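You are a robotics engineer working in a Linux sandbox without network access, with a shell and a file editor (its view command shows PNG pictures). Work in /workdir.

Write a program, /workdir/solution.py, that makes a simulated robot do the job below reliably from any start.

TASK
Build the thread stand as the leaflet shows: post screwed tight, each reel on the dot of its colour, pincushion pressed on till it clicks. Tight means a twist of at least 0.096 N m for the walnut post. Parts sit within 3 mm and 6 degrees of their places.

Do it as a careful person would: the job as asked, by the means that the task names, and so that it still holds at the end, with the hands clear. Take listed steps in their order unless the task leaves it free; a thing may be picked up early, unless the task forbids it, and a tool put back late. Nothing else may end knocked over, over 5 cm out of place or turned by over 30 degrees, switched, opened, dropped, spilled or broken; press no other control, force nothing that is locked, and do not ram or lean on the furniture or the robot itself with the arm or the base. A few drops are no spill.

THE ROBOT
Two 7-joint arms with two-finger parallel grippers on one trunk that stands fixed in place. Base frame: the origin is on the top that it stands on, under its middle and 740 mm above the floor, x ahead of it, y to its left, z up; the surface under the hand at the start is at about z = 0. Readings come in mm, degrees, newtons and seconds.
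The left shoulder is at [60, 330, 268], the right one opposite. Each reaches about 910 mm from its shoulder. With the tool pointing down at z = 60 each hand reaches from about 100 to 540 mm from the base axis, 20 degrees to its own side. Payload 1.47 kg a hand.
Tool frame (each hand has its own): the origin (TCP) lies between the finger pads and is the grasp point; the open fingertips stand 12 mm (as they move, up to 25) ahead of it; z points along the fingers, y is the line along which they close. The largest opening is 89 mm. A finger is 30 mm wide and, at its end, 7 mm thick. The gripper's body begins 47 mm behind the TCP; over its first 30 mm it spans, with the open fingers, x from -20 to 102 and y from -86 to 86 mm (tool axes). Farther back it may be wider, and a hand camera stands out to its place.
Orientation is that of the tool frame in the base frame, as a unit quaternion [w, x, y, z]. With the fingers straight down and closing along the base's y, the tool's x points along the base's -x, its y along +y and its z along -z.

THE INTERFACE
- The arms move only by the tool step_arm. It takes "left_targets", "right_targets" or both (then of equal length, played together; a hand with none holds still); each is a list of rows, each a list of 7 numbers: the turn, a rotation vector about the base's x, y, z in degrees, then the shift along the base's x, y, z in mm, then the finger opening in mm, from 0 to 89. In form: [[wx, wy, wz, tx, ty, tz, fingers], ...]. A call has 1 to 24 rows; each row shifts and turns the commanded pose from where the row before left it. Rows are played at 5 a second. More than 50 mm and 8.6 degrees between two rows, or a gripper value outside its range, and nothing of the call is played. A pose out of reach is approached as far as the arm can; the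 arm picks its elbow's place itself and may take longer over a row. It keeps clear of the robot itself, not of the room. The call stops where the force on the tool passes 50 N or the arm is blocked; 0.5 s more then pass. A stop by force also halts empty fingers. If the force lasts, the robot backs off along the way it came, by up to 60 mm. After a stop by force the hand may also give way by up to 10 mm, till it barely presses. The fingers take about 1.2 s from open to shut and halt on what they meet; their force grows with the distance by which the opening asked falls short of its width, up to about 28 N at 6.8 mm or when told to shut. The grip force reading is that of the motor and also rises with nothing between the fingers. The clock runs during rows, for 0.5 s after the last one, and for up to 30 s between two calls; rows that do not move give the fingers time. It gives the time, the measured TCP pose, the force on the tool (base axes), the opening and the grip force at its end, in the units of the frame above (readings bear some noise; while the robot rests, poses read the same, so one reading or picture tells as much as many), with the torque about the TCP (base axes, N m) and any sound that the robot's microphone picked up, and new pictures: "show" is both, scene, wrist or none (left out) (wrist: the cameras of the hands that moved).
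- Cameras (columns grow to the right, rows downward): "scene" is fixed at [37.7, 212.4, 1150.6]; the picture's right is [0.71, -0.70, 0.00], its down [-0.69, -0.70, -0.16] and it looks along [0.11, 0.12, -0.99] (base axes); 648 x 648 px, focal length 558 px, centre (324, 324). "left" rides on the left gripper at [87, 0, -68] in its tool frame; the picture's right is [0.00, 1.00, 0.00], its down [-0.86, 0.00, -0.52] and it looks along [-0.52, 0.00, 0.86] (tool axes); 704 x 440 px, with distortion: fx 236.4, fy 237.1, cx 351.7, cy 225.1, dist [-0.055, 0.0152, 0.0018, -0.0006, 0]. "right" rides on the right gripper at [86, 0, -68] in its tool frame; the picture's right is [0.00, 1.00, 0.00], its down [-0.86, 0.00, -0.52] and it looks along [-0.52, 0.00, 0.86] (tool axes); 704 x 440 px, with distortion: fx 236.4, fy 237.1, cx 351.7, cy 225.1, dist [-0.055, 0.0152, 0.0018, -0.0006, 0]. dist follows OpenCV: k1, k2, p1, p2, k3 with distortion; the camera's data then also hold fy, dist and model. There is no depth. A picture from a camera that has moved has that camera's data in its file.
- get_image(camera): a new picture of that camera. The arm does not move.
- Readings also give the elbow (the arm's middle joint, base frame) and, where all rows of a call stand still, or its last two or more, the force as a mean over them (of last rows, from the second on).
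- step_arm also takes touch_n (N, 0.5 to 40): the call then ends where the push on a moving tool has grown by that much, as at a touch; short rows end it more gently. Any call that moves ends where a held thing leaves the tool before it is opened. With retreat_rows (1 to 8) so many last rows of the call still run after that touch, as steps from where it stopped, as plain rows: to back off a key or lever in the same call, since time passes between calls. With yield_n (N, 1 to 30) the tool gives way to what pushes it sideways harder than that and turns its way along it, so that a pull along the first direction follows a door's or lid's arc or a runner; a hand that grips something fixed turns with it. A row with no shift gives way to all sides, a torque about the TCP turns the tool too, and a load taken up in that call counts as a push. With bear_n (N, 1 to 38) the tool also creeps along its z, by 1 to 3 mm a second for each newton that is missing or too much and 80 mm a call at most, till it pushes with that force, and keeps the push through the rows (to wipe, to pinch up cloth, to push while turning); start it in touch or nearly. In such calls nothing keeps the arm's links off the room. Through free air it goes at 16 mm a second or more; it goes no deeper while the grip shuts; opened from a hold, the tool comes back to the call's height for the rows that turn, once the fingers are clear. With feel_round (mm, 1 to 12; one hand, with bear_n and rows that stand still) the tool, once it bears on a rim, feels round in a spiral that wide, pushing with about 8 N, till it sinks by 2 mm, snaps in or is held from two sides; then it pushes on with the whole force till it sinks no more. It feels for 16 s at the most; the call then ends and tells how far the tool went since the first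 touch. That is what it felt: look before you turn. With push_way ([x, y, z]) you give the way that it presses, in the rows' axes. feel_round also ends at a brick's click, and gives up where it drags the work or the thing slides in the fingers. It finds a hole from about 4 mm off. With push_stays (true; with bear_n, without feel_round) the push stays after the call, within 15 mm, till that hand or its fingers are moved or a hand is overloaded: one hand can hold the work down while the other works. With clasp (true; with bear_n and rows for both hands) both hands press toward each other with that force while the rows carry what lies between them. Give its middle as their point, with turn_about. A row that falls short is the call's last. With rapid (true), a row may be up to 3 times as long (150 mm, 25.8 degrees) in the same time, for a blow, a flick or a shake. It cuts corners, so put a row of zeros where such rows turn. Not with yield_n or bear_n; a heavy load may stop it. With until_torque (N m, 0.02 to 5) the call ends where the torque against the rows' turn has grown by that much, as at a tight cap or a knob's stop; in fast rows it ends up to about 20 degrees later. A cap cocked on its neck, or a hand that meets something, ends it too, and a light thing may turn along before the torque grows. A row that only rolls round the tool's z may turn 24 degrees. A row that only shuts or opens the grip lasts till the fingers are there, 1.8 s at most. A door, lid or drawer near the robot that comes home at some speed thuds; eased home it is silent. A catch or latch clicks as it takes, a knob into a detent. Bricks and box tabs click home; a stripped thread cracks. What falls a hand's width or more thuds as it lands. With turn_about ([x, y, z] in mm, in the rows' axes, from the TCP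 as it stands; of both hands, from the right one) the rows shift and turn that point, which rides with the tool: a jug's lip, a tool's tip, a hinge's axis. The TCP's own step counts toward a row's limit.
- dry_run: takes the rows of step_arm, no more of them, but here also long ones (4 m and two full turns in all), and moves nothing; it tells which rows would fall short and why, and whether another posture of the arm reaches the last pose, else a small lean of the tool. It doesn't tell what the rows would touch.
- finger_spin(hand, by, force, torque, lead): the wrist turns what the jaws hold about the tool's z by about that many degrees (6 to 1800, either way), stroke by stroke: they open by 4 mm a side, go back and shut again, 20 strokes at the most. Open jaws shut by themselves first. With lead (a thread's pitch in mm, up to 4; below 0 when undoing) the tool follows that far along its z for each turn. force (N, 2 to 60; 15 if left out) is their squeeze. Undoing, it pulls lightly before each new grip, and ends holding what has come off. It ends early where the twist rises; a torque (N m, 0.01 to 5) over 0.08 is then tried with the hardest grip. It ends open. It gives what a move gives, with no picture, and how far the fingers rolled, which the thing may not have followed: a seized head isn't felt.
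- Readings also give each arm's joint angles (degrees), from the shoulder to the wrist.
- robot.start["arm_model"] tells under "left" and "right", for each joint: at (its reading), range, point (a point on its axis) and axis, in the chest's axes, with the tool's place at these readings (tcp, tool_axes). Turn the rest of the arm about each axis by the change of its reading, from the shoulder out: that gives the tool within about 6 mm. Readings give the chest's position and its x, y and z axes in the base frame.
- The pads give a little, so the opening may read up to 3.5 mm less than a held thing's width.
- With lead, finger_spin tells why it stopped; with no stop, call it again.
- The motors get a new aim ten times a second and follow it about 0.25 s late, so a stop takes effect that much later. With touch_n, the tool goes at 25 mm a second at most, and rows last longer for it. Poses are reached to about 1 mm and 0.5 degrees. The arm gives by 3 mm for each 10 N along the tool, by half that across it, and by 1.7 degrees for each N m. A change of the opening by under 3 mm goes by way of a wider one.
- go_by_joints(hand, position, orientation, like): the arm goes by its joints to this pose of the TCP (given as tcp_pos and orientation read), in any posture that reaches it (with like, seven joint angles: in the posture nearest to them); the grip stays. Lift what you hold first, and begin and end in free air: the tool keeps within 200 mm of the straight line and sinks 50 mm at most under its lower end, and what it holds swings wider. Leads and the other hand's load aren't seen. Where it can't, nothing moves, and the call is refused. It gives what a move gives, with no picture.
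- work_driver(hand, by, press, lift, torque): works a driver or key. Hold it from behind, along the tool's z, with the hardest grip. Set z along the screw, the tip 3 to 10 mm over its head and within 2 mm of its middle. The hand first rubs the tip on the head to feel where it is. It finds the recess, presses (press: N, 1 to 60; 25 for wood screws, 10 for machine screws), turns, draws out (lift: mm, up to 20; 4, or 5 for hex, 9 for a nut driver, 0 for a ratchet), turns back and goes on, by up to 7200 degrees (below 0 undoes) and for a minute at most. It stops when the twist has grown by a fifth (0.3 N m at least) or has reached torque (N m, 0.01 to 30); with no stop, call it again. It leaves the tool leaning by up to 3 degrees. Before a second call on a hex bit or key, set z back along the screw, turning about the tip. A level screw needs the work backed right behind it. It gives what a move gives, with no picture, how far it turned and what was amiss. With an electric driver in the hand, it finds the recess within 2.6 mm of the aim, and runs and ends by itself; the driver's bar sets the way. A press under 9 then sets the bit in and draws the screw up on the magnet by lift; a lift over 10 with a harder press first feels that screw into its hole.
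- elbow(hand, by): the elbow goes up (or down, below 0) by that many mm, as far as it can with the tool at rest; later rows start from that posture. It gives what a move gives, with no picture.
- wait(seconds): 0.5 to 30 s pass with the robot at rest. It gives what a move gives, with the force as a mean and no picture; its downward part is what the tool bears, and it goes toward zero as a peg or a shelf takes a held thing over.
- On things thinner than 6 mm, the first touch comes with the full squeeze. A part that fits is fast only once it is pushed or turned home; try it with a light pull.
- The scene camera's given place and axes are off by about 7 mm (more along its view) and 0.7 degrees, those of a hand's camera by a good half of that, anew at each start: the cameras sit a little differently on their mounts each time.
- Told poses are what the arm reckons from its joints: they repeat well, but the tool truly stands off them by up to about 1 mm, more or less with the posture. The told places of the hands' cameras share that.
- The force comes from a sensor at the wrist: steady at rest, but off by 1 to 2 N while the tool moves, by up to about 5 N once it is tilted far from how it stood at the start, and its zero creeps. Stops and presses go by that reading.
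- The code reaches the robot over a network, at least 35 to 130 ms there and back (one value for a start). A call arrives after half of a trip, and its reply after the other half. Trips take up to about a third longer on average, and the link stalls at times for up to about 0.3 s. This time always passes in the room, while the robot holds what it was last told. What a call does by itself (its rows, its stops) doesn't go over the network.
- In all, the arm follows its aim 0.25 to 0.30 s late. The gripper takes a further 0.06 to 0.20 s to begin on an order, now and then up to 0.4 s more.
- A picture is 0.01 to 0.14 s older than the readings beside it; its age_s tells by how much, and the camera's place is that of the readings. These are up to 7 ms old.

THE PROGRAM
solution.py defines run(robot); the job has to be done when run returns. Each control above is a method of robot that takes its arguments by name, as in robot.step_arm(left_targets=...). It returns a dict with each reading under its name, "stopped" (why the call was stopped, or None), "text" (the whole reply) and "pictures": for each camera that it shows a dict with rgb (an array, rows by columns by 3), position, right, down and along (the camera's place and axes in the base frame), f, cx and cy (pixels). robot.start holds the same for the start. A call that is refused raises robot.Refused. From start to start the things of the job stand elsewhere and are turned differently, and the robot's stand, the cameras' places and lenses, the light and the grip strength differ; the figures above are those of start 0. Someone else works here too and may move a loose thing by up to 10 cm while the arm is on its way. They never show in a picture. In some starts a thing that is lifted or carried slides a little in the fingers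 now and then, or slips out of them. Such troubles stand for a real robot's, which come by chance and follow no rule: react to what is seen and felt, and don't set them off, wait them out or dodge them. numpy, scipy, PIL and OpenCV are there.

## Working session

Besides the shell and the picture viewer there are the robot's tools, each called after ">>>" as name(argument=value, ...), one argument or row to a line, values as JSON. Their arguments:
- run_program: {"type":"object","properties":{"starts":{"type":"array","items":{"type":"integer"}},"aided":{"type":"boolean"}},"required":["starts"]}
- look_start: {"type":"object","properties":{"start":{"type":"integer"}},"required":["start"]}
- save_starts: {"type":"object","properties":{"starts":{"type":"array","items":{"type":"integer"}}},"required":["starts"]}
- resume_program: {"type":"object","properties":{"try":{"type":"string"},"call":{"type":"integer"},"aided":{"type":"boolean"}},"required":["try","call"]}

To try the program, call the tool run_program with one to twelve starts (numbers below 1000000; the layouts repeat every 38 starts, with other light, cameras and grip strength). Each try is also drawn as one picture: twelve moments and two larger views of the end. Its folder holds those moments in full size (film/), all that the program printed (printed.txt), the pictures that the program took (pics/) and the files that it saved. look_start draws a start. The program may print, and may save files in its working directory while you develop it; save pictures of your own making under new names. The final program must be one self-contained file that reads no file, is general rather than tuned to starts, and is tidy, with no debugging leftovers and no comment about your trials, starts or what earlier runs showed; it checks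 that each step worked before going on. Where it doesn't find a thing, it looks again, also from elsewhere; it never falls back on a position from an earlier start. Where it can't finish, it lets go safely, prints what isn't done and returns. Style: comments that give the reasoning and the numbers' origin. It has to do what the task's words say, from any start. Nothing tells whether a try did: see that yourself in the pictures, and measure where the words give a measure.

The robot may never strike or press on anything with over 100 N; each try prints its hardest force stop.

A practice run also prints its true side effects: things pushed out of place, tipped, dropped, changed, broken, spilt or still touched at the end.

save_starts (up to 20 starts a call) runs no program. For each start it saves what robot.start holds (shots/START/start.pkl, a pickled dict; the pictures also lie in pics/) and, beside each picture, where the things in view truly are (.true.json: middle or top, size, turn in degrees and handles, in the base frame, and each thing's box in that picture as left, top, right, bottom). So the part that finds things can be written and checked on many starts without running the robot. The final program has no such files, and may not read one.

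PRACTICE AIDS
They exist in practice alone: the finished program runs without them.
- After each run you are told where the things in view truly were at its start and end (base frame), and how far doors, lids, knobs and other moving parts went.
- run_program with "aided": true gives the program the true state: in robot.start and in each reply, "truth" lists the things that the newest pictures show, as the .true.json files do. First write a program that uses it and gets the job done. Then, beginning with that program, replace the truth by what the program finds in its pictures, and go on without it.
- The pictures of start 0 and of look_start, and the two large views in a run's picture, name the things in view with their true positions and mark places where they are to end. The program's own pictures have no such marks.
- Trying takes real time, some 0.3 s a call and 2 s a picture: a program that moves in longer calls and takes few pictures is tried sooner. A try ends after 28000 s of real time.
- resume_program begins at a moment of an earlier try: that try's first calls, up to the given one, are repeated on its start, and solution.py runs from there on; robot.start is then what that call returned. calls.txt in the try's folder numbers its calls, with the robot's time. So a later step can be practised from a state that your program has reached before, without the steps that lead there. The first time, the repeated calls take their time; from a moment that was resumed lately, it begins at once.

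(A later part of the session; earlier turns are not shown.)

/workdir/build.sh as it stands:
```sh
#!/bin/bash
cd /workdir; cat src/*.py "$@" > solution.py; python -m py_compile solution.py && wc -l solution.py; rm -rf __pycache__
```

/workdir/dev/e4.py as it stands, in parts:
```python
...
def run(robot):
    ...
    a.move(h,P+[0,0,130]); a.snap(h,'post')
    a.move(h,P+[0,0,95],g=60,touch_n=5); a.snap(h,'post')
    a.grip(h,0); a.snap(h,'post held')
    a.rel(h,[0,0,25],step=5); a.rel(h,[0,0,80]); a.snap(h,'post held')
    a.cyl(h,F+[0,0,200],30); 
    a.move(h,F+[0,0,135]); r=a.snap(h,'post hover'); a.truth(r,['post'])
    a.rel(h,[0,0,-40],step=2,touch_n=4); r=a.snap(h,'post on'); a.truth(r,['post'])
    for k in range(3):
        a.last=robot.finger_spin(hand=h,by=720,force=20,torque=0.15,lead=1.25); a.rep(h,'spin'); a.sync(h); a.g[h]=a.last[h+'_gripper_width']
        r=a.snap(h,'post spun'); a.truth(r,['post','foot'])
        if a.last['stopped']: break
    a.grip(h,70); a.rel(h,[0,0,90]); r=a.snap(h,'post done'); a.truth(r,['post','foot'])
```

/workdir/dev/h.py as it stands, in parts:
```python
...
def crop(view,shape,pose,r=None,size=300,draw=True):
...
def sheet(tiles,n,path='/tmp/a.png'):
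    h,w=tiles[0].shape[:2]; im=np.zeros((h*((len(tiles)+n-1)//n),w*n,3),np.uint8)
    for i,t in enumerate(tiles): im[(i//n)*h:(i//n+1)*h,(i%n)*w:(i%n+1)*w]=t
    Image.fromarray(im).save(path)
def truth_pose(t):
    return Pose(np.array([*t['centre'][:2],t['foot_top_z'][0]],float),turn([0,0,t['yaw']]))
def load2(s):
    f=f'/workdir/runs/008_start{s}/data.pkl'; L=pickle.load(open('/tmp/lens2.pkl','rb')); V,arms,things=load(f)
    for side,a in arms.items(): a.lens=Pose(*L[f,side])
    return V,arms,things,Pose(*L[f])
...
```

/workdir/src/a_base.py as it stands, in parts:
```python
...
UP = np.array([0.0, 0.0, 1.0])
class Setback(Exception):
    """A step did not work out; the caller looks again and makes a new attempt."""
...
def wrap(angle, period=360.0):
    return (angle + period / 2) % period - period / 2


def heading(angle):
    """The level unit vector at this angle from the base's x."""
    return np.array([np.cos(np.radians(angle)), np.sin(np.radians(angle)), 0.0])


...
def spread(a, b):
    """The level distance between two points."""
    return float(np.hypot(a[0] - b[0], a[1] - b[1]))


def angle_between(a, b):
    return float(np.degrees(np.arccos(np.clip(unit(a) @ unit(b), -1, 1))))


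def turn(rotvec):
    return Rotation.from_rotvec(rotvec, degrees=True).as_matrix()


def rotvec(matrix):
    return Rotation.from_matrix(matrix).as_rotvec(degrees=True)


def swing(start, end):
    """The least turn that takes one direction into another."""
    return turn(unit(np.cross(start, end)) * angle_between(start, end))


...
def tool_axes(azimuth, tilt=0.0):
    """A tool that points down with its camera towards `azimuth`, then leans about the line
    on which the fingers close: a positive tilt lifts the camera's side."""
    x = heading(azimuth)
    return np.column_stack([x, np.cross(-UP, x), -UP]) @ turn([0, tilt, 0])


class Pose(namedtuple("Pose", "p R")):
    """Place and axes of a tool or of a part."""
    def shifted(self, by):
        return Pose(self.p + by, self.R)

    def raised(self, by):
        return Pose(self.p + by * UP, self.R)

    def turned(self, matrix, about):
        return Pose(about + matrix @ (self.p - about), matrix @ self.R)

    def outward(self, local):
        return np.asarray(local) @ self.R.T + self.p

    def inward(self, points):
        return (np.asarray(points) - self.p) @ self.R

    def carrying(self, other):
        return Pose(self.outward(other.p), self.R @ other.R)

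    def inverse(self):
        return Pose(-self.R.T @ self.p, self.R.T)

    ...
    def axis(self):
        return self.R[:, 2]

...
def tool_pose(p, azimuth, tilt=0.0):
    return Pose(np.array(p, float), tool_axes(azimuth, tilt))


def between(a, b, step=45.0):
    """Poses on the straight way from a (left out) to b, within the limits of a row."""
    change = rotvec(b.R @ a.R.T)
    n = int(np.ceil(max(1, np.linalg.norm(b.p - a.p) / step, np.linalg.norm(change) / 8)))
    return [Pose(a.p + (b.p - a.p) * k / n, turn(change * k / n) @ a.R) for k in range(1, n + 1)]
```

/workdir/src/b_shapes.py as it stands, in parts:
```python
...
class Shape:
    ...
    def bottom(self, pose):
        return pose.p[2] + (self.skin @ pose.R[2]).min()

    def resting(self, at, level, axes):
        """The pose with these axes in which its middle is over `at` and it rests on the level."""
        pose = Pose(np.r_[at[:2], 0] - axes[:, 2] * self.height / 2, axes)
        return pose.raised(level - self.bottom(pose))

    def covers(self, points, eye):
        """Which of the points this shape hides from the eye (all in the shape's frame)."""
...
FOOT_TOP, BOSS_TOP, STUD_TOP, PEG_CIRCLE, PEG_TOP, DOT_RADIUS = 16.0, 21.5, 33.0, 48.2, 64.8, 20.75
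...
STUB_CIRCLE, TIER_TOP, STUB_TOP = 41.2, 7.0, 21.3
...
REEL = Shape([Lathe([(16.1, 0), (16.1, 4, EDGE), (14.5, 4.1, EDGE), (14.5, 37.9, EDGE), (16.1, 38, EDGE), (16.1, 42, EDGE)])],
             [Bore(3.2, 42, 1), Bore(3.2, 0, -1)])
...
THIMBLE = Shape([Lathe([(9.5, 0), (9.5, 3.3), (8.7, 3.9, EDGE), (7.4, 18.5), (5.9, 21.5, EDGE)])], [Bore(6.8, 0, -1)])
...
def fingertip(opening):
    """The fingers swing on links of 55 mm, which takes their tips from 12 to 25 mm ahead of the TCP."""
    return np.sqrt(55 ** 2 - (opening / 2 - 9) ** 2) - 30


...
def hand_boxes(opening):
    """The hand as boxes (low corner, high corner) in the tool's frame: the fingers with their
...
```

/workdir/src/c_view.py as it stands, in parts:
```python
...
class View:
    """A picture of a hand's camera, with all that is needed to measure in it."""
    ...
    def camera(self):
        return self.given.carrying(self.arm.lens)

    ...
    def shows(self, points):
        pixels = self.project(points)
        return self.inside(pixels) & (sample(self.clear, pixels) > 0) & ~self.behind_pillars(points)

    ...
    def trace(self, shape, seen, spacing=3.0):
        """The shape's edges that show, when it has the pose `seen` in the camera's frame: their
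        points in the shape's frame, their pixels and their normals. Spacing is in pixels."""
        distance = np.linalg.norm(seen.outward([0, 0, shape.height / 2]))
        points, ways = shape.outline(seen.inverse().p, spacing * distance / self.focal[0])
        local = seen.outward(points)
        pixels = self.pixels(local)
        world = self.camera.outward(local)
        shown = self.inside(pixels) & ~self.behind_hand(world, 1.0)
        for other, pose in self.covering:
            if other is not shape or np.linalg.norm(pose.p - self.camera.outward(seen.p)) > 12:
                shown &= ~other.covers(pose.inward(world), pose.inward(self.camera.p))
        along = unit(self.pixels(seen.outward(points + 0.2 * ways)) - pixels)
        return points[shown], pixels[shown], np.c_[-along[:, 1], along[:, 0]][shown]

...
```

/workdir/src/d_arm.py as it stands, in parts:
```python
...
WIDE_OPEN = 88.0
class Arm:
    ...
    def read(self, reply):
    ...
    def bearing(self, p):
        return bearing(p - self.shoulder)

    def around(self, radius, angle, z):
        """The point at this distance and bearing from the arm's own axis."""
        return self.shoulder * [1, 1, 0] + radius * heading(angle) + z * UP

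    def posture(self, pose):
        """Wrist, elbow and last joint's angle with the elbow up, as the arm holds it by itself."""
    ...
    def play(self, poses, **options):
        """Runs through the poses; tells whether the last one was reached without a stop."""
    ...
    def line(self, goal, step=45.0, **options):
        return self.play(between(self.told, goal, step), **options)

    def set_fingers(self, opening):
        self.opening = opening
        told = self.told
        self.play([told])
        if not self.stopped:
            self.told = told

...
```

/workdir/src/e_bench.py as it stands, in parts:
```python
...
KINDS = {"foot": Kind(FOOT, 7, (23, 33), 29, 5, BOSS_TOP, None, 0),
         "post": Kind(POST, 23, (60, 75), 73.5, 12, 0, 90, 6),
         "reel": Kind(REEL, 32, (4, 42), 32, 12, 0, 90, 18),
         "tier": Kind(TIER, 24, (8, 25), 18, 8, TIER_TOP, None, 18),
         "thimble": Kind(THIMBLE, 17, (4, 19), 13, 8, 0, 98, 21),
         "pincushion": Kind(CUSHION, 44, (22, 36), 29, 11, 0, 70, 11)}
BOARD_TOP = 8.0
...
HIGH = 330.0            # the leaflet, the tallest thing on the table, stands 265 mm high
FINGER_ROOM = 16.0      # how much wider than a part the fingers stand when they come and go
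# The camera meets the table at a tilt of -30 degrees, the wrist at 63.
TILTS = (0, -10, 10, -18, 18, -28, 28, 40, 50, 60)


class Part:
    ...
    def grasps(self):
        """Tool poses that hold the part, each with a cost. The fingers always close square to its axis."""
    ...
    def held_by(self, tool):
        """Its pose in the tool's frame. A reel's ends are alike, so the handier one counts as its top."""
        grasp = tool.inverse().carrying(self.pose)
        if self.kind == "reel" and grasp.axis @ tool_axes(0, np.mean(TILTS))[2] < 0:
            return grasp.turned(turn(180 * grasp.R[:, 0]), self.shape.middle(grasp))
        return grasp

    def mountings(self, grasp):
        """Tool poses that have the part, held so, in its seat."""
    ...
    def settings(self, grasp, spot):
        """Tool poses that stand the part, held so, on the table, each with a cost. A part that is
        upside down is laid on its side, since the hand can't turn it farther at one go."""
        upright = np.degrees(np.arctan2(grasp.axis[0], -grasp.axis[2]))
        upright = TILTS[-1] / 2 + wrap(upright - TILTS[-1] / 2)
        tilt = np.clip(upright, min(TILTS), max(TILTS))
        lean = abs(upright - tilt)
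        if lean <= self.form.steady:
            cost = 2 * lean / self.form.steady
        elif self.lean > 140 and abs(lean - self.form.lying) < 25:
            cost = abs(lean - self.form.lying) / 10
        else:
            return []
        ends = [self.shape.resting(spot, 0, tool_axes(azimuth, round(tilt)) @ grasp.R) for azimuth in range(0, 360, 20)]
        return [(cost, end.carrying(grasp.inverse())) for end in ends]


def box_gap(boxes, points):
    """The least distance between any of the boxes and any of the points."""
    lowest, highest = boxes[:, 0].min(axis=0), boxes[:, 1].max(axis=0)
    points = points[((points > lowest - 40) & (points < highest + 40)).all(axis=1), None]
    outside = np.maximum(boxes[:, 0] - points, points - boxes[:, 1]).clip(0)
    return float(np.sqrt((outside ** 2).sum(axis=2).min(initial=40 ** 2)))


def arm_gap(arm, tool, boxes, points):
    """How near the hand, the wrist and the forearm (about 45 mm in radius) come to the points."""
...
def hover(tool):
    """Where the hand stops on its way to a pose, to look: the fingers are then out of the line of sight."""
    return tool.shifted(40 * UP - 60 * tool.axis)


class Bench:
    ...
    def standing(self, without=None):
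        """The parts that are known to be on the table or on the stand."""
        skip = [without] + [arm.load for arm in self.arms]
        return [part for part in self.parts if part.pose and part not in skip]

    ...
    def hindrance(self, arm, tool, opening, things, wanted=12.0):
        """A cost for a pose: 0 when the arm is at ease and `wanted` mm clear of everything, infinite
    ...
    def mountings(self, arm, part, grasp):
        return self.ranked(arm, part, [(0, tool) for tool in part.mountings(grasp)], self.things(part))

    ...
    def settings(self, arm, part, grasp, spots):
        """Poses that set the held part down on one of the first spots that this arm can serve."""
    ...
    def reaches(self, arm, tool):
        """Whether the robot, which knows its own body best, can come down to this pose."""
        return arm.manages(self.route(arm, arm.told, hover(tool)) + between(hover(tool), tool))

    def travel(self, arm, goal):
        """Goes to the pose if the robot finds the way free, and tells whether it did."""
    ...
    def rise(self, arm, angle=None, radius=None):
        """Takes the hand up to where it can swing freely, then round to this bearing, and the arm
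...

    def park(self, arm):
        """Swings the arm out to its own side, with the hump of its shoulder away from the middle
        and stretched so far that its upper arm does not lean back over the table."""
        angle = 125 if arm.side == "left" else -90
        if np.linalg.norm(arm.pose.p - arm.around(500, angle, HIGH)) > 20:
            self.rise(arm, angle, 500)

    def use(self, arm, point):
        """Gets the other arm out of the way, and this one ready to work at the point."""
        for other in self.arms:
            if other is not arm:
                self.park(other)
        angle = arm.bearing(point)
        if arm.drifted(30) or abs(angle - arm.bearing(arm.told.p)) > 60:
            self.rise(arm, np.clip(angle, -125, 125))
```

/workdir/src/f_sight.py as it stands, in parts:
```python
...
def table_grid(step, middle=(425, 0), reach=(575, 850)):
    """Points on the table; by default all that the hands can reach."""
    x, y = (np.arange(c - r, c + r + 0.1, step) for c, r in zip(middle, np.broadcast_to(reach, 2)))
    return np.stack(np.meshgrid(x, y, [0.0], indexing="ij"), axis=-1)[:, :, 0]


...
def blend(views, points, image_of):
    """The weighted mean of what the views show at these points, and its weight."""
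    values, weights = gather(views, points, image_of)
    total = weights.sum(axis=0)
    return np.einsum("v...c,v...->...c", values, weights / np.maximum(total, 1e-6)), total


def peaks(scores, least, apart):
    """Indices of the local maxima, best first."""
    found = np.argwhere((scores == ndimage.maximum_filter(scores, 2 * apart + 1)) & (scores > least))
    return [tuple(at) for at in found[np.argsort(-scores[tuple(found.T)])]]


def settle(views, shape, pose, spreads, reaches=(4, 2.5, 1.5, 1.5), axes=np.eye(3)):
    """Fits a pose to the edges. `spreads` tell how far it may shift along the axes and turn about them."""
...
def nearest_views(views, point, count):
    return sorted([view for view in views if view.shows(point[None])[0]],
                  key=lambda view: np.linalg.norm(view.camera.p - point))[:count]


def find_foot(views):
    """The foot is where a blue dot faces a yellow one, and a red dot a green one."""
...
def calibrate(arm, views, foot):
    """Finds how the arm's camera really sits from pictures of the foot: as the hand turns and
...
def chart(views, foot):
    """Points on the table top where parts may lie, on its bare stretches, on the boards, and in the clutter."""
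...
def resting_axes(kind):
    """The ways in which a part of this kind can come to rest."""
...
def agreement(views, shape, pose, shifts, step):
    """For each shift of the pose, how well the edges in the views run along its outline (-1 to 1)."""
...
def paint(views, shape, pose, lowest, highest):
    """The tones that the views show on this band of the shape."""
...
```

```bash
cd /workdir
python - <<'E'
import re
p='src/e_bench.py'; s=open(p).read()
old=s[s.index("        upright = np.degrees(np.arctan2(grasp.axis[0], -grasp.axis[2]))\n        upright = TILTS"):s.index("def box_gap")]
new='''        upright = MID_TILT + wrap(np.degrees(np.arctan2(grasp.axis[0], -grasp.axis[2])) - MID_TILT)
        choices = []
        for tilt in {round(np.clip(upright, min(TILTS), most)) for most in (max(TILTS), FLATTEST)}:
            lean = abs(upright - tilt)
            if lean <= self.form.steady:
                cost = 2 * lean / self.form.steady
            elif self.lean > 140 and abs(lean - self.form.lying) < 25:
                cost = abs(lean - self.form.lying) / 10
            else:
                continue
            ends = [self.shape.resting(spot, 0, tool_axes(azimuth, tilt) @ grasp.R) for azimuth in range(0, 360, 20)]
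            choices += [(cost, end.carrying(grasp.inverse())) for end in ends]
        return choices


'''
s=s.replace(old,new)
s=s.replace('''# The camera meets the table at a tilt of -30 degrees, the wrist at 63.
TILTS = (0, -10, 10, -18, 18, -28, 28, 40, 50, 60)
''','''# The camera meets the table at a tilt of -30 degrees, the wrist at 63. With the hand turned
# sideways the wrist stays higher, and the gripper's body sets the limit.
TILTS = (0, -10, 10, -18, 18, -28, 28, 40, 50, 60)
MID_TILT, FLATTEST = 20, 74
''')
s=s.replace("tool_axes(0, np.mean(TILTS))[2]","tool_axes(0, MID_TILT)[2]")
open(p,'w').write(s)

p='src/c_view.py'; s=open(p).read()
s=s.replace('''            if other is not shape or np.linalg.norm(pose.p - self.camera.outward(seen.p)) > 12:
                shown &= ~other.covers(pose.inward(world), pose.inward(self.camera.p))
''','''            if spread(pose.p, self.camera.outward(seen.p)) < 130:
                shown &= ~other.covers(pose.inward(world), pose.inward(self.camera.p))
''')
open(p,'w').write(s)
E
cat >> src/f_sight.py <<'E'


# The threads' hues, as bearings in the plane of redness and blueness.
HUES = {"red": -10, "blue": 105, "green": 165, "yellow": -70}


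def thread_colours(views, pose):
    """How strongly a reel shows each colour. Blur mixes the flanges' wood into the thread, so
    only the more vivid third of what is seen counts."""
    chroma = paint(views, REEL, pose, 8, 34)[:, 1:]
    vivid = chroma[np.argsort(-np.linalg.norm(chroma, axis=1))[:len(chroma) // 3 + 1]].sum(axis=0) / (len(chroma) // 3 + 1)
    return {colour: float(vivid @ heading(hue)[:2]) for colour, hue in HUES.items()}


def looks_right(views, kind, pose):
    """Walnut is dark, the cushion is red, and steel is bluer than any wood."""
    shape = KINDS[kind].shape
    tones = paint(views, shape, pose, 20 if kind == "pincushion" else 0, 70)
    if len(tones) < 5:
        return False
    lightness, redness, _ = np.median(tones, axis=0)
    return {"post": lightness < -0.55 and redness > 0.05, "pincushion": redness > 0.13,
            "thimble": np.percentile(tones[:, 2], 75) > 0.08}.get(kind, True)


def polish(views, shape, pose):
    """The best pose near this one, and how well the edges agree with it."""
    pose, _ = settle(views, shape, pose, [3, 3, 1.5, 3, 3, 6])
    if angle_between(pose.axis, UP) < 3.5:
        pose = pose.turned(swing(pose.axis, UP), shape.middle(pose))
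        pose, _ = settle(views, shape, pose, [2, 2, 1.5, 0.01, 0.01, 6], (2, 1.5))
    return agreement(views, shape, pose, np.zeros((1, 3)), 1)[0], pose


def sight(views, kind, around, levels, reach):
    """The likeliest way in which a part of this kind rests near the point, as (agreement, pose)."""
    shape, step = KINDS[kind].shape, 3
    shifts = table_grid(step, (0, 0), reach).reshape(-1, 3)
    guesses = []
    for level, axes in itertools.product(levels, resting_axes(kind)):
        pose = shape.resting(around, level, axes)
        scores = agreement(views, shape, pose, shifts, step)
        guesses.append((scores.max(), pose.shifted(shifts[scores.argmax()])))
    guesses.sort(key=lambda guess: -guess[0])
    upright = [guess for guess in guesses[2:] if guess[1].axis[2] > 0.9]
    polished = [polish(views, shape, pose) for score, pose in guesses[:2] + upright[:1]
                if score > 0.22 and looks_right(views, kind, pose)]
    return max(polished, key=lambda found: found[0], default=(0.0, None))
E
cat > src/g_lookout.py <<'E'


# ---------------------------------------------------------------- keeping track of the parts

# The least agreement that counts as a sighting from afar. The bigger kinds come first, since a
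# small shape also fits on pieces of a big one.
FROM_AFAR = {"tier": 0.5, "pincushion": 0.52, "post": 0.38, "reel": 0.33, "thimble": 0.3}
FROM_NEAR = 0.42


def viewpoints(arm, point):
    """Poses from which the arm's camera sees the point from different sides."""
    radius, angle = arm.radius(point), arm.bearing(point)
    if radius > 680:
        return [tool_pose(arm.around(min(radius - 80, 700), angle + aside, 220), angle, 40) for aside in (-9, 0, 9)]
    return [tool_pose(arm.around(np.clip(radius, 240, 600), angle, z), angle + roll)
            for z, roll in ((260, -110), (165, -55), (260, 0), (165, 55), (260, 110))]


class Lookout(Bench):
    """Keeps what is known about the bench up to date, by the hands' cameras."""

    def __init__(self, robot):
        super().__init__(robot)
        self.mistakes = []      # (kind, point) of the sightings that a close look did not bear out

    def look(self, arm):
        return View(self.robot.get_image(camera=arm.side)["pictures"][arm.side], arm)

    def heed(self, views, but=None):
        """Tells the views which things may hide the one that is looked for."""
        for view in views:
            view.covering = [(part.shape, part.pose) for part in self.standing(but)]
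            if view.arm.load not in (None, but):
                view.covering.append((view.arm.load.shape, view.tool.carrying(view.arm.grasp)))

    def views_from(self, arm, poses):
        arm.opening = WIDE_OPEN
        things, boxes = np.vstack([self.things(), self.clutter]), hand_boxes(WIDE_OPEN)
        return [self.look(arm) for pose in poses if arm_gap(arm, pose, boxes, things) > 20 and self.travel(arm, pose)]

    def survey(self, offset=0):
        """Each arm sweeps from the middle to its own side, looking down and ahead by turns."""
        views = []
        for arm, side in zip(self.arms, (1, -1)):
            angles = side * (np.arange(-75, 106, 30) + offset)
            self.use(arm, arm.around(400, angles[0], 0))
            views += self.views_from(arm, [tool_pose(arm.around(radius, angle, HIGH), angle, tilt) for angle, (radius, tilt)
                                           in zip(angles, itertools.cycle([(380, 0), (480, 40)]))])
        return views

    def get_bearings(self, offset):
        """Finds the foot, the true mounting of the cameras, the table and the parts."""
        for arm in self.arms:
            self.rise(arm)
        views = self.survey(offset)
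        foot = find_foot(views)
        if foot is None:
            raise Setback("the foot is not to be seen")
        self.top, self.bare, self.boards, self.clutter = chart(views, foot)
        for arm in reversed(self.arms):
            self.use(arm, foot.p)
            near = self.views_from(arm, viewpoints(arm, foot.p))
            # Views from right above can't tell a turn of the camera from one of the foot; those of the survey can.
            aside = nearest_views([view for view in views if view.arm is arm], foot.p, 3)
            foot, _ = calibrate(arm, near, foot)
            foot, support = calibrate(arm, near + aside, foot)
            note("cal", arm.side, len(near), support, foot.p, arm.lens.p, rotvec(arm.lens.R))  #DEV
            if support < 0.4:
                raise Setback(f"the {arm.side} camera's pictures of the foot do not agree")
            views += near
        self.foot.pose = foot
        self.top, self.bare, self.boards, self.clutter = chart(views, foot)
        self.search(views, FROM_AFAR)

    def levels(self, point):
        """The heights of what a part near this point may rest on."""
        levels = [0.0]
        if (np.linalg.norm((self.boards - point)[:, :2], axis=1) < 60).any():
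            levels.append(BOARD_TOP)
        for part, top in ((self.foot, FOOT_TOP), (self.tier, TIER_TOP)):
            if part.pose and spread(part.pose.p, point) < part.shape.radius + 15:
                levels.append(part.pose.p[2] + top)
        return levels

    def vacant(self, kind, pose):
        """Whether a sighting is clear of the known parts, the robot and earlier mistakes."""
        shape = KINDS[kind].shape
        middle = shape.middle(pose)
        core = (pose.outward(shape.skin) + 2 * middle) / 3
        return (cdist(core, np.vstack([part.pose.outward(part.shape.skin) for part in self.standing()])).min() > 5
                and cdist([middle[:2]], self.pillars[:, :2]).min() > 20
                and all(spread(middle, point) > 15 for other, point in self.mistakes if other == kind))

    def search(self, views, least, around=None):
        """Looks in the views for the parts whose places are not known; with `around`, only so far
        from that point as someone may have moved them."""
        grid = table_grid(4) if around is None else table_grid(4, around[:2], 132)
        texture, _ = blend(views, grid + 22 * UP, lambda view: view.texture)
        top = cKDTree(self.top)
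        seeds = [grid[cell] for cell in peaks(cv2.GaussianBlur(texture[..., 1], (0, 0), 1.5), 0.22, 4)
                 if top.query(grid[cell])[0] < 4]
        for kind in least:
            missing = [part for part in self.parts if part.kind == kind and part.pose is None]
            self.heed(views)
            found = []
            for seed in seeds if missing else []:
                near = nearest_views(views, seed + 20 * UP, 3)
                score, pose = sight(near, kind, seed, self.levels(seed), 45 if kind == "tier" else 27)
                if score > least[kind] and self.vacant(kind, pose):
                    colours = thread_colours(near, pose) if kind == "reel" else {None: 0}
                    # Most parts stand, and only thread has a strong colour.
                    found += [(score + 0.06 * (pose.axis[2] > 0.9) + np.clip(colours[part.colour], -0.3, 0.3), part, pose)
                              for part in missing]
            for merit, part, pose in sorted(found, key=lambda one: -one[0]):
                if part.pose is None and self.vacant(kind, pose):
                    part.pose = pose
                    note("found", part.name, merit, part.middle, part.lean)  #DEV

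    def find(self, part, around):
        """Looks for a part where it last was, then all over the table, from new places each time."""
        if around is not None:
            arm = min(self.arms, key=lambda arm: abs(arm.radius(around) - 380))
            self.use(arm, around)
            views = self.views_from(arm, viewpoints(arm, around))
            if views:
                self.search(views, dict.fromkeys(FROM_AFAR, FROM_NEAR), around)
        for offset in (15, 0, -12):
            if part.pose is None:
                self.search(self.survey(offset), FROM_AFAR)
        if part.pose is None:
            raise Setback(f"the {part.name} is not to be seen")

    def examine(self, views, part):
        """Measures a part in close views. If it is not there, its place is no longer known."""
        self.heed(views, part)
        middle, part.pose = part.middle, None
        score, pose = sight(views, part.kind, middle, self.levels(middle), 18)
        note("examine", part.name, score, pose and part.shape.middle(pose), pose and angle_between(pose.axis, UP))  #DEV
        if score < FROM_NEAR:
            self.mistakes.append((part.kind, middle))
            self.search(views, {part.kind: FROM_NEAR}, middle)
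            raise Setback(f"the {part.name} is not where it was seen")
        owner = part
        if part.colour:
            colours = thread_colours(views, pose)
            note("colours", colours)  #DEV
            owner = max((reel for reel in self.parts if reel.colour and not reel.fitted), key=lambda reel: colours[reel.colour])
        part.pose, owner.pose = owner.pose, pose
        if owner is not part:
            raise Setback(f"what seemed to be the {part.name} is the {owner.name}")

    def mind_neighbours(self, view, part):
        """Someone may have moved another part into the hand's way."""
        for other in self.standing(part):
            if not other.fitted and spread(other.middle, part.middle) < 190 and view.shows(other.pose.outward(other.shape.skin)).all():
                self.heed([view], other)
                score, _ = polish([view], other.shape, other.pose)
                note("neighbour", other.name, score)  #DEV
                if score < FROM_AFAR[other.kind]:
                    middle, pose, other.pose = other.middle, other.pose, None
                    self.search([view], {other.kind: FROM_NEAR}, middle)
                    other.pose = other.pose or pose

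    def measure_grasp(self, view):
        """Fits the held part, which may have slid or swung between the pads but stays square to them."""
        arm, tool = view.arm, view.tool
        part = arm.load
        self.heed([view], part)
        start, across = tool.carrying(arm.grasp), tool.R[:, 1]
        axes = np.column_stack([np.cross(across, start.axis), across, start.axis])
        fits = []
        for slide, pitch in [(0, 0), *itertools.product((-6, 0, 6, 12), (-24, -12, 0, 12, 24))]:
            guess = start.turned(turn(pitch * across), tool.outward(20 * UP)).shifted(slide * tool.axis)
            fits.append(settle([view], part.shape, guess, [2, 0.5, 2, 0.3, 2, 5], (6, 4, 2.5, 1.5, 1.5), axes))
            if fits[0][1] > 0.55:
                break
        pose, support = max(fits, key=lambda one: one[1] + 0.08 * (one is fits[0]))
        note("grasp", part.name, len(fits), support, (pose.p - start.p) @ axes, rotvec(pose.R @ start.R.T) @ axes)  #DEV
        if support < 0.3:
            raise Setback(f"the {part.name} is not seen in the hand")
        arm.grasp = tool.inverse().carrying(pose)

    def measure_stand(self, view, part):
        """Fits what the part goes on, and sets the whole stand's place by the top of the part's pin."""
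        base = part.base
        self.heed([view], base)
        seen, support = settle([view], base.shape, base.pose, [4, 4, 1.2, 0.3, 0.3, 3], (8, 5, 3, 2, 1.5, 1.5))
        note("stand", base.name, support, seen.p - base.pose.p, rotvec(seen.R @ base.pose.R.T))  #DEV
        if support < 0.35:
            raise Setback(f"the {base.name} is not where it was")
        level = seen.turned(swing(seen.axis, UP), seen.outward(part.place + part.pin * UP))
        change = level.raised(base.pose.p[2] - level.p[2]).carrying(base.pose.inverse())
        for other in self.parts:
            if other.fitted:
                other.pose = change.carrying(other.pose)

    def sits(self, view, part):
        """Whether the part is seen in its seat. The task allows 3 mm and 6 degrees; one view
        tells the height less well than the rest."""
        self.heed([view], part)
        seat = part.seat
        score, pose = polish([view], part.shape, part.pose)
        off = pose.p - seat.p
        note("sits", part.name, score, off, rotvec(pose.R @ seat.R.T))  #DEV
        if score < 0.35 or np.hypot(*off[:2]) > 3 or abs(off[2]) > 4 or angle_between(pose.axis, UP) > 5:
            return False
        part.pose = Pose(seat.p, swing(pose.axis, UP) @ pose.R)
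        return True
E
cat > src/h_job.py <<'E'


# ---------------------------------------------------------------- the job

EASY = 2.6          # a transfer that costs more is better split in two, by way of the table
TIGHT = 0.15        # N m: the task asks for 0.096, and the wrist's reading is good to about 0.02


class Builder(Lookout):

    def go(self, arm, goal):
        """Travels to the pose, if need be from the plain posture."""
        if not self.travel(arm, goal):
            self.rise(arm, arm.bearing(goal.p))
            if not self.travel(arm, goal):
                raise Setback(f"the {arm.side} arm finds no way")

    def first_reached(self, arm, choices):
        return next((tool for _, tool in choices[:15] if self.reaches(arm, tool)), None)

    def confirm(self, arm, transfers):
        """The best pick for which the robot itself finds both the pick and the put within reach."""
        verdicts = {}

        def reached(tool):
            if id(tool) not in verdicts and len(verdicts) < 40:
                verdicts[id(tool)] = self.reaches(arm, tool)
                note("reach", verdicts[id(tool)], desc(arm, tool))  #DEV
            return verdicts.get(id(tool))

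        return next((pick for _, pick, put in transfers if reached(pick) and reached(put)), None)

    def plan(self, part, staged):
        """The arm and the pick for a part, and whether it can go straight to its seat from there."""
        @functools.cache
        def transfers(arm, direct):
            if direct:
                return self.transfers(arm, part, lambda grasp: self.mountings(arm, part, grasp))
            spots = self.spots(part)
            return self.transfers(arm, part, lambda grasp: self.settings(arm, part, grasp, spots))

        for direct, most in ((True, np.inf if staged else EASY), (False, np.inf), (True, np.inf)):
            offers = [(arm, [one for one in transfers(arm, direct) if one[0] < most]) for arm in self.arms]
            for arm, options in sorted([offer for offer in offers if offer[1]],
                                       key=lambda offer: offer[1][0][0] + 0.4 * self.parked(offer[0])):
                self.use(arm, part.middle)
                arm.opening = part.opening
                pick = self.confirm(arm, options)
                note("plan", part.name, arm.side, direct, options[0][0], pick and desc(arm, pick))  #DEV
                if pick:
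                    return arm, pick, direct
        raise Setback(f"neither hand can take the {part.name}")

    def take(self, arm, part, pick):
        """Looks at the part from afar and from close above, grips it and lifts it."""
        self.go(arm, hover(pick))
        views = []
        for last in (False, True):
            before = part.middle
            views.append(self.look(arm))
            self.examine(views, part)
            if not last:
                self.mind_neighbours(views[0], part)
            aim = pick.shifted(part.middle - before)
            change, pick = min(((np.linalg.norm(tool.p - aim.p) + np.linalg.norm(rotvec(tool.R @ aim.R.T)), tool)
                                for _, tool in part.grasps()), key=lambda one: one[0], default=(np.inf, None))
            if change > 15 or self.hindrance(arm, pick, part.opening, self.things(part)) == np.inf:
                raise Setback(f"the {part.name} does not lie as it seemed")
            top = part.pose.outward(part.shape.skin)[:, 2].max()
            above = pick.raised(top + 8 - pick.outward(fingertip(part.opening) * UP)[2])
            if not (arm.line(pick, step=5, touch_n=5) if last else arm.line(above, step=20)):
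                note("touch", arm.pose.p - pick.p, arm.stopped)  #DEV
                raise Setback(f"the hand met something on its way down to the {part.name}")
        arm.set_fingers(0)
        note("grip", part.name, arm.width, arm.force, arm.pose.p - pick.p)  #DEV
        if abs(arm.width - part.form.width) > 5:
            arm.set_fingers(part.opening)
            raise Setback(f"the fingers closed to {arm.width:.0f} mm on the {part.name}")
        grasp = part.held_by(arm.pose)
        # The pads bring the part to the middle between them.
        arm.load, arm.grasp = part, grasp.shifted([0, -grasp.outward(part.form.pinch * UP)[1], 0])
        if not arm.line(pick.raised(40), step=10):
            raise Setback(f"the {part.name} did not come up")

    def let_go(self, arm):
        part = arm.load
        part.pose = arm.pose.carrying(arm.grasp)
        arm.load = None
        arm.set_fingers(part.opening)
        self.back_off(arm, part)

    def back_off(self, arm, part):
        """Goes straight up till the fingers are clear of the part, and on to where it is in full view."""
        tool, top = arm.told, part.pose.outward(part.shape.skin)[:, 2].max()
        clear = tool.raised(max(0, top + 8 - tool.outward(fingertip(part.opening) * UP)[2]))
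        arm.play(between(tool, clear, 12) + between(clear, hover(tool).raised(max(0, clear.p[2] - hover(tool).p[2])), 25))

    def set_down(self, arm):
        """Stands the held part on a free spot of the table."""
        part = arm.load
        part.pose = arm.pose.carrying(arm.grasp)
        put = self.first_reached(arm, self.settings(arm, part, arm.grasp, self.spots(part)))
        if put is None:
            raise Setback(f"there is no place to set the {part.name} down")
        note("set down", part.name, desc(arm, put), put.p)  #DEV
        self.go(arm, put.raised(30))
        self.measure_grasp(self.look(arm))
        put = put.raised(-part.shape.bottom(put.carrying(arm.grasp)))
        arm.line(put.raised(12), step=10)
        arm.line(put.raised(-5), step=1.5, touch_n=2.5)
        note("set", arm.pose.p - put.p, arm.force, arm.stopped)  #DEV
        self.let_go(arm)
        axes = swing(part.pose.axis, UP) @ part.pose.R if part.lean < 30 else part.pose.R
        part.pose = part.shape.resting(part.middle, 0, axes)

    def mount(self, arm):
        """Carries the held part to its pin and slides it down to its seat."""
        part = arm.load
        put = self.first_reached(arm, self.mountings(arm, part, arm.grasp))
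        if put is None:
            raise Setback(f"the {part.name} is not held so that it can be put on")
        note("mount", part.name, desc(arm, put))  #DEV
        top = max(other.pose.p[2] + other.shape.height for other in self.parts if other.fitted)
        self.go(arm, put.raised(max(top + 20 - part.seat.p[2], part.pin + 35)))
        for height in (part.pin + 10, part.pin + 3):
            view = self.look(arm)
            self.measure_grasp(view)
            self.measure_stand(view, part)
            put = min(part.mountings(arm.grasp), key=lambda tool: np.linalg.norm(tool.R - put.R), default=None)
            if put is None or self.hindrance(arm, put, part.opening, self.things(part)) == np.inf:
                raise Setback(f"the {part.name} has slid too far in the fingers")
            arm.told = arm.pose
            level = put.raised(max(arm.pose.p[2] - put.p[2], height))
            if not arm.play(between(arm.told, level, 10) + between(level, put.raised(height), 20)):
                raise Setback(f"the {part.name} met something above its pin")
        self.slide_on(arm, part, put)

    def slide_on(self, arm, part, put):
        arm.told = arm.pose
        note("aim", arm.pose.p - put.p, rotvec(arm.pose.R @ put.R.T))  #DEV
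        for _ in range(4):
            level = put.raised(arm.told.p[2] - put.p[2])
            arm.play([level] + between(level, put.raised(-3), 2), touch_n=4)
            short = arm.pose.p[2] - put.p[2]
            note("slide", part.name, arm.pose.p - put.p, arm.force, arm.stopped[:40], sounds(arm))  #DEV
            if short < 2:
                return
            if short > part.pin - 3:
                arm.play([arm.told] * 3, bear_n=8, feel_round=4, push_way=[0, 0, -1])
                note("feel", arm.pose.p - put.p, arm.force, arm.reply["text"][:400])  #DEV
                arm.told = arm.pose
                put = put.shifted((arm.pose.p - put.p) * [1, 1, 0])
            elif part is self.cushion:
                return
        raise Setback(f"the {part.name} does not go down on its pin")

    def press(self, arm):
        for force in (10, 15, 20, 25, 30, 36):
            arm.play([arm.told] * 8, bear_n=force, push_way=[0, 0, -1])
            arm.told = arm.pose
            note("press", force, arm.pose.p, arm.force, arm.reply["text"][:300])  #DEV
            if "click" in arm.reply["text"]:
                return

    def screw_post(self):
        """Takes the post's head from straight above and spins it till the twist is reached."""
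        post = self.post
        point = post.pose.outward((post.form.pinch + fingertip(post.form.width) - post.form.depth) * UP)
        things = self.things(post)

        def awkward(arm, azimuth):
            return sum(self.hindrance(arm, tool_pose(point, azimuth + roll), post.opening, things) for roll in (-60, 0, 60))

        choices = [(awkward(arm, arm.bearing(point) + roll) + self.parked(arm) + abs(roll) / 90, arm, roll)
                   for arm in self.arms for roll in range(-90, 91, 30)]
        for cost, arm, roll in sorted(choices, key=lambda choice: choice[0]):
            grip = tool_pose(point, arm.bearing(point) + roll)
            self.use(arm, point)
            if self.reaches(arm, grip):
                break
        arm.opening = post.opening
        self.go(arm, grip.raised(60))
        self.measure_stand(self.look(arm), post)
        grip = tool_pose([*post.pose.p[:2], point[2]], grip.azimuth)
        arm.told = arm.pose
        if not (arm.line(grip.raised(60)) and arm.line(grip, step=5, touch_n=5)):
            raise Setback("the hand met something on its way down to the post")
        for _ in range(4):
            arm.call("finger_spin", by=900, force=20, torque=TIGHT, lead=1.25)
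            note("spin", arm.pose.p - grip.p, arm.stopped, arm.reply["text"][-300:])  #DEV
            if "torque asked" in arm.stopped:
                break
        tight, sunk = "torque asked" in arm.stopped, grip.p[2] - arm.pose.p[2]
        arm.set_fingers(post.opening)
        post.pose = post.pose.raised(BOSS_TOP - post.pose.p[2])
        self.back_off(arm, post)
        if not tight:
            raise Setback("the post did not get tight")

    def recover(self):
        """After a setback: a part still in the fingers is set down, and the hands go up."""
        for arm in self.arms:
            part = arm.load
            if part and arm.width < part.form.width - 6:
                arm.load, self.lost_at[part], part.pose = None, arm.pose.p, None
            if not self.parked(arm):
                arm.line(arm.told.raised(max(0, min(70, 200 - arm.told.p[2]))), step=10)
            if arm.load:
                self.set_down(arm)

    def add(self, part):
        """One step of the leaflet, tried till the part is seen in its seat."""
        staged = False
        for _ in range(8):
            try:
                self.recover()
                if part.pose is None:
                    self.find(part, self.lost_at.pop(part, None))
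                self.lost_at[part] = part.middle
                arm, pick, direct = self.plan(part, staged)
                self.take(arm, part, pick)
                if not direct:
                    self.set_down(arm)
                    staged = True
                    continue
                self.mount(arm)
                if part is self.cushion:
                    self.press(arm)
                self.let_go(arm)
                view = self.look(arm)
                self.measure_stand(view, part)
                if not self.sits(view, part):
                    raise Setback(f"the {part.name} does not sit right")
                part.fitted = True
                return True
            except Setback as setback:
                print(f"{setback}; trying again")
                note("SETBACK", setback)  #DEV
        return False

    def build(self):
        self.lost_at = {}
        for offset in (0, 15, -12):
            try:
                self.get_bearings(offset)
                break
            except Setback as setback:
                print(f"{setback}; looking again")
        for part in self.parts[1:]:
            if not self.add(part):
                return
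            if part is self.post:
                self.screw_post()


def run(robot):
    builder = Builder(robot)
    builder.build()
E
python - <<'E'
p='/workdir/src/e_bench.py'; s=open(p).read()
old=s[s.index("    def park(self, arm):"):s.index("    def use(self")]
new='''    def parked(self, arm):
        return np.linalg.norm(arm.pose.p - arm.around(PARK_RADIUS, PARK_ANGLES[arm.side], HIGH)) < 20

    def park(self, arm):
        if not self.parked(arm):
            self.rise(arm, PARK_ANGLES[arm.side], PARK_RADIUS)

'''
s=s.replace(old,new)
s=s.replace("MID_TILT, FLATTEST = 20, 74\n","""MID_TILT, FLATTEST = 20, 74
# An idle arm is swung out to its own side, with the hump of its shoulder away from the middle,
# and stretched so far that its upper arm does not lean back over the table.
PARK_ANGLES, PARK_RADIUS = {"left": 125, "right": -90}, 500
""")
open(p,'w').write(s)
E
cat > dev/wrap.py <<'E'


# ---- development wrapper: log + recorded views
import pickle, time, traceback, re
_LOG = open("log.txt", "w", buffering=1); _REC = []; _ST = {"t": 0, "n": 0, "truth": {}}
def _f(x):
    if isinstance(x, np.ndarray): return "[" + " ".join(f"{v:.1f}" for v in x.ravel()) + "]"
    if isinstance(x, (float, np.floating)): return f"{x:.2f}"
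    if isinstance(x, dict): return " ".join(f"{k}={_f(v)}" for k, v in x.items())
    return str(x).replace("\n", " | ")
def note(*a): print(f"{_ST['t']:.0f}s #{_ST['n']} v{len(_REC)-1}", *map(_f, a), file=_LOG)
def desc(a, t): return f"r{a.radius(t.p):.0f} th{a.bearing(t.p):.0f} roll{wrap(t.azimuth-a.bearing(t.p)):.0f} t{t.tilt:.0f}"
def sounds(arm): return {k: v for k, v in arm.reply.items() if "sound" in k}
class _Robot:
    def __init__(self, robot): self._r = robot; self.start = robot.start; self.Refused = robot.Refused
    def __getattr__(self, name):
        def call(**k):
            _ST["n"] += 1
            r = getattr(self._r, name)(**k); _ST["t"] = r.get("t", _ST["t"]); _ST["last"] = r
            for key, v in r.items():
                if "sound" in key and v: note("SOUND", key, v)
            if name == "dry_run" and "short" in r["text"]: note("dry", r["text"][:260])
            return r
        return call
_look = Lookout.look
def _rec(self, arm):
    v = _look(self, arm); r = _ST["last"]; pic = dict(r["pictures"][arm.side])
    pic["rgb"] = cv2.imencode(".png", pic["rgb"])[1]
    _REC.append(dict(side=arm.side, pic=pic, p=arm.pose.p, R=arm.pose.R, w=arm.width, lens=tuple(arm.lens), truth=r.get("truth"), t=_ST["t"], n=_ST["n"],
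                     load=arm.load and self.parts.index(arm.load), grasp=arm.grasp and tuple(arm.grasp), joints=arm.joints,
                     parts=[(p.pose and tuple(p.pose), p.fitted) for p in self.parts]))
    _ST["B"] = self
    return v
Lookout.look = _rec
_run = run
def run(robot):
    try: _run(_Robot(robot))
    except Exception: print(traceback.format_exc()[-700:]); note(traceback.format_exc())
    B = _ST.get("B"); note("END", B and [p.name for p in B.parts if not p.fitted], "cpu", time.process_time())
    pickle.dump(dict(views=_REC, chart=B and [q.astype(np.float32) for q in (B.top, B.bare, B.boards, B.clutter)], lens=B and [tuple(a.lens) for a in B.arms]), open("rec.pkl", "wb"))
E
cat >> dev/h.py <<'E'
def _f(x):
    if isinstance(x, np.ndarray): return "[" + " ".join(f"{v:.1f}" for v in x.ravel()) + "]"
    if isinstance(x, (float, np.floating)): return f"{x:.2f}"
    if isinstance(x, dict): return " ".join(f"{k}={_f(v)}" for k, v in x.items())
    return str(x)
QUIET=[False]
def note(*a):
    if not QUIET[0]: print(*map(_f,a))
def desc(a,t): return f"r{a.radius(t.p):.0f} roll{wrap(t.azimuth-a.bearing(t.p)):.0f} t{t.tilt:.0f}"
E
cat > dev/t9.py <<'E'
from h import *
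import time
for s in map(int,sys.argv[1:]):
    V,arms,things,foot=load2(s); t0=time.time()
    B=Lookout(types.SimpleNamespace(start=pickle.load(open(f'/workdir/shots/{s}/start.pkl','rb'))))
    B.foot.pose=foot; B.top,B.bare,B.boards,B.clutter=chart(V,foot); QUIET[0]=True
    B.search(V,FROM_AFAR); o=[]
    for p in B.parts[1:]:
        if p.pose is None: o.append(p.name[:4]+'=NONE'); continue
        t=min([t for t in things if t['name'].endswith(p.kind)],key=lambda t:spread(t['centre'],p.middle))
        d=p.middle-t['centre']; bad=np.linalg.norm(d)>5 or abs(p.lean-t['tilt'])>12
        c=thread_colours(nearest_views(V,p.middle,3),p.pose) if p.colour else None
        o.append(f"{p.name[:4]}"+(f"={c[p.colour]:.2f}" if c else '')+(f"!{d.round()} lean{p.lean:.0f}/{t['tilt']}" if bad else ''))
    print(s,f'{time.time()-t0:.0f}s',*o,flush=True)
E
cd dev; (python t9.py 2 4 11 12 14 15 > /tmp/p1.txt 2>&1 & python t9.py 18 22 25 32 36 3 > /tmp/p2.txt 2>&1; wait); cat /tmp/p1.txt /tmp/p2.txt; python plan.py 11 16 2>&1
```

```text
2 59s post gree=0.37 blue=0.64 red =0.91 yell=0.60 tier thim![374. 151.  -3.] lean98/0 thim![374. 151.  -3.] lean98/0 pinc
4 65s post gree=0.38 blue=0.69 red =0.68 yell=0.39 tier thim![ 509. -155.   12.] lean0/0 thim![ 509. -155.   12.] lean0/0 pinc
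11 75s post gree=0.34 blue=0.65 red =0.65 yell=0.51 tier thim![ 180. -575.   14.] lean0/0 thim![ 180. -575.   14.] lean0/0 pinc
12 92s post gree=0.24 blue=0.48 red =0.72 yell=0.48 tier thim![ 126. -442.   -1.] lean101/90 thim![ 126. -442.   -1.] lean101/90 pinc
14 75s post gree=0.38 blue=0.31 red =0.64 yell=0.40 tier thim![ 159. -362.   -3.] lean94/0 thim![ 159. -362.   -3.] lean94/0 pinc
15 65s post gree=0.47 blue=0.81 red =0.75 yell=0.50 tier thim![ 298. -119.   13.] lean0/0 thim![ 298. -119.   13.] lean0/0 pinc
18 87s post gree=0.39 blue=0.24 red =0.72 yell=0.44 tier thim thim pinc
22 62s post gree=0.31 blue=0.56 red =0.72 yell=0.44 tier thim thim pinc
25 69s post gree=0.29 blue=0.55 red =0.47 yell=0.33 tier thim![ 5. -1.  1.] lean0/0 thim![ 5. -1.  1.] lean0/0 pinc
32 77s post gree=0.42 blue=0.72 red =0.92 yell=0.60 tier thim![ -74. -375.   13.] lean0/0 thim![ -74. -375.   13.] lean0/0 pinc
36 77s post![-5.  0. -9.] lean0/0 gree=0.37 blue=0.54 red =0.35 yell=0.58 tier thim![225. 216.  -3.] lean98/0 thim![225. 216.  -3.] lean98/0 pinc
3 73s post gree=0.33 blue=0.62 red =0.81 yell=0.54 tier thim![  43. -514.    5.] lean0/0 thim![  43. -514.    5.] lean0/0 pinc
11 13s post:l0.7 gree:l0.6 blue:l0.6 red :r3.5[r832 roll17 t50>r529 roll-59 t50] yell:l0.6 tier:l0.3 thim:FAIL(20,None) thim:l1.6 pinc:l0.3
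16 15s post:l0.5 gree:l0.6 blue:l1.6 (None)stage:l2.7[r407 roll-57 t-28>r386 roll-48 t62 [390. 110.] lean0] red :r0.9 yell:l0.6 tier:l0.3 thim:l0.9 thim:FAIL(20,None) pinc:l0.3
```

```bash
cd /workdir && python - <<'E'
p='src/g_lookout.py'; s=open(p).read()
s=s.replace("core = (pose.outward(shape.skin) + 2 * middle) / 3","core = (pose.outward(shape.skin) + middle) / 2")
s=s.replace('''            for merit, part, pose in sorted(found''','''            self.found = found  #DEV
            for merit, part, pose in sorted(found''')
open(p,'w').write(s)
E
cat > dev/t10.py <<'E'
from h import *
tiles=[]
for s in map(int,sys.argv[1:]):
    V,arms,things,foot=load2(s)
    B=Lookout(types.SimpleNamespace(start=pickle.load(open(f'/workdir/shots/{s}/start.pkl','rb'))))
    B.foot.pose=foot; B.top,B.bare,B.boards,B.clutter=chart(V,foot); QUIET[0]=True
    for t in things:
        n=t['name'].split()[-1]
        if n in KINDS and n not in('foot','thimble'):
            p=next(p for p in B.parts if p.kind==n and p.pose is None); p.pose=p.shape.resting(np.array(t['centre']),8 if t['foot_top_z'][0]>5 else 0,turn([0,0,t['yaw']]))
    B.search(V,{'thimble':0.3}); seen=[]; row=[]
    for m,p,pose in sorted(B.found,key=lambda o:-o[0]):
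        c=THIMBLE.middle(pose)
        if any(spread(c,q)<10 for q in seen) or len(seen)>=6: continue
        seen.append(c); d=min(spread(t['centre'],c) for t in things if 'thimble' in t['name']); vs=nearest_views(V,c,3)
        tn=paint(vs,THIMBLE,pose,0,70)
        im=crop(vs[0],THIMBLE,pose,r=22,size=150,draw=False).copy()
        cv2.putText(im,f"s{s} {m:.2f} d{d:.0f} n{len(vs)}",(2,12),0,.42,(0,255,0) if d<10 else (255,0,0)); cv2.putText(im,f"L{np.median(tn[:,0]):.2f} B{np.percentile(tn[:,2],75):.2f} {angle_between(pose.axis,UP):.0f}",(2,144),0,.42,(0,255,255)); row.append(im)
    tiles+=row+[np.zeros((150,150,3),np.uint8)]*(6-len(row))
pickle.dump(tiles,open(f'/tmp/tiles{sys.argv[1]}.pkl','wb'))
E
cd dev; (python t10.py 2 4 11 12 14 15 & python t10.py 18 22 25 32 36 3; wait); python -c "
from h import *
a,b=[pickle.load(open(f'/tmp/tiles{s}.pkl','rb')) for s in(2,18)]
sheet(sum([a[i*6:i*6+5]+b[i*6:i*6+5] for i in range(6)],[]),10)"
```

```text
(no output)
```

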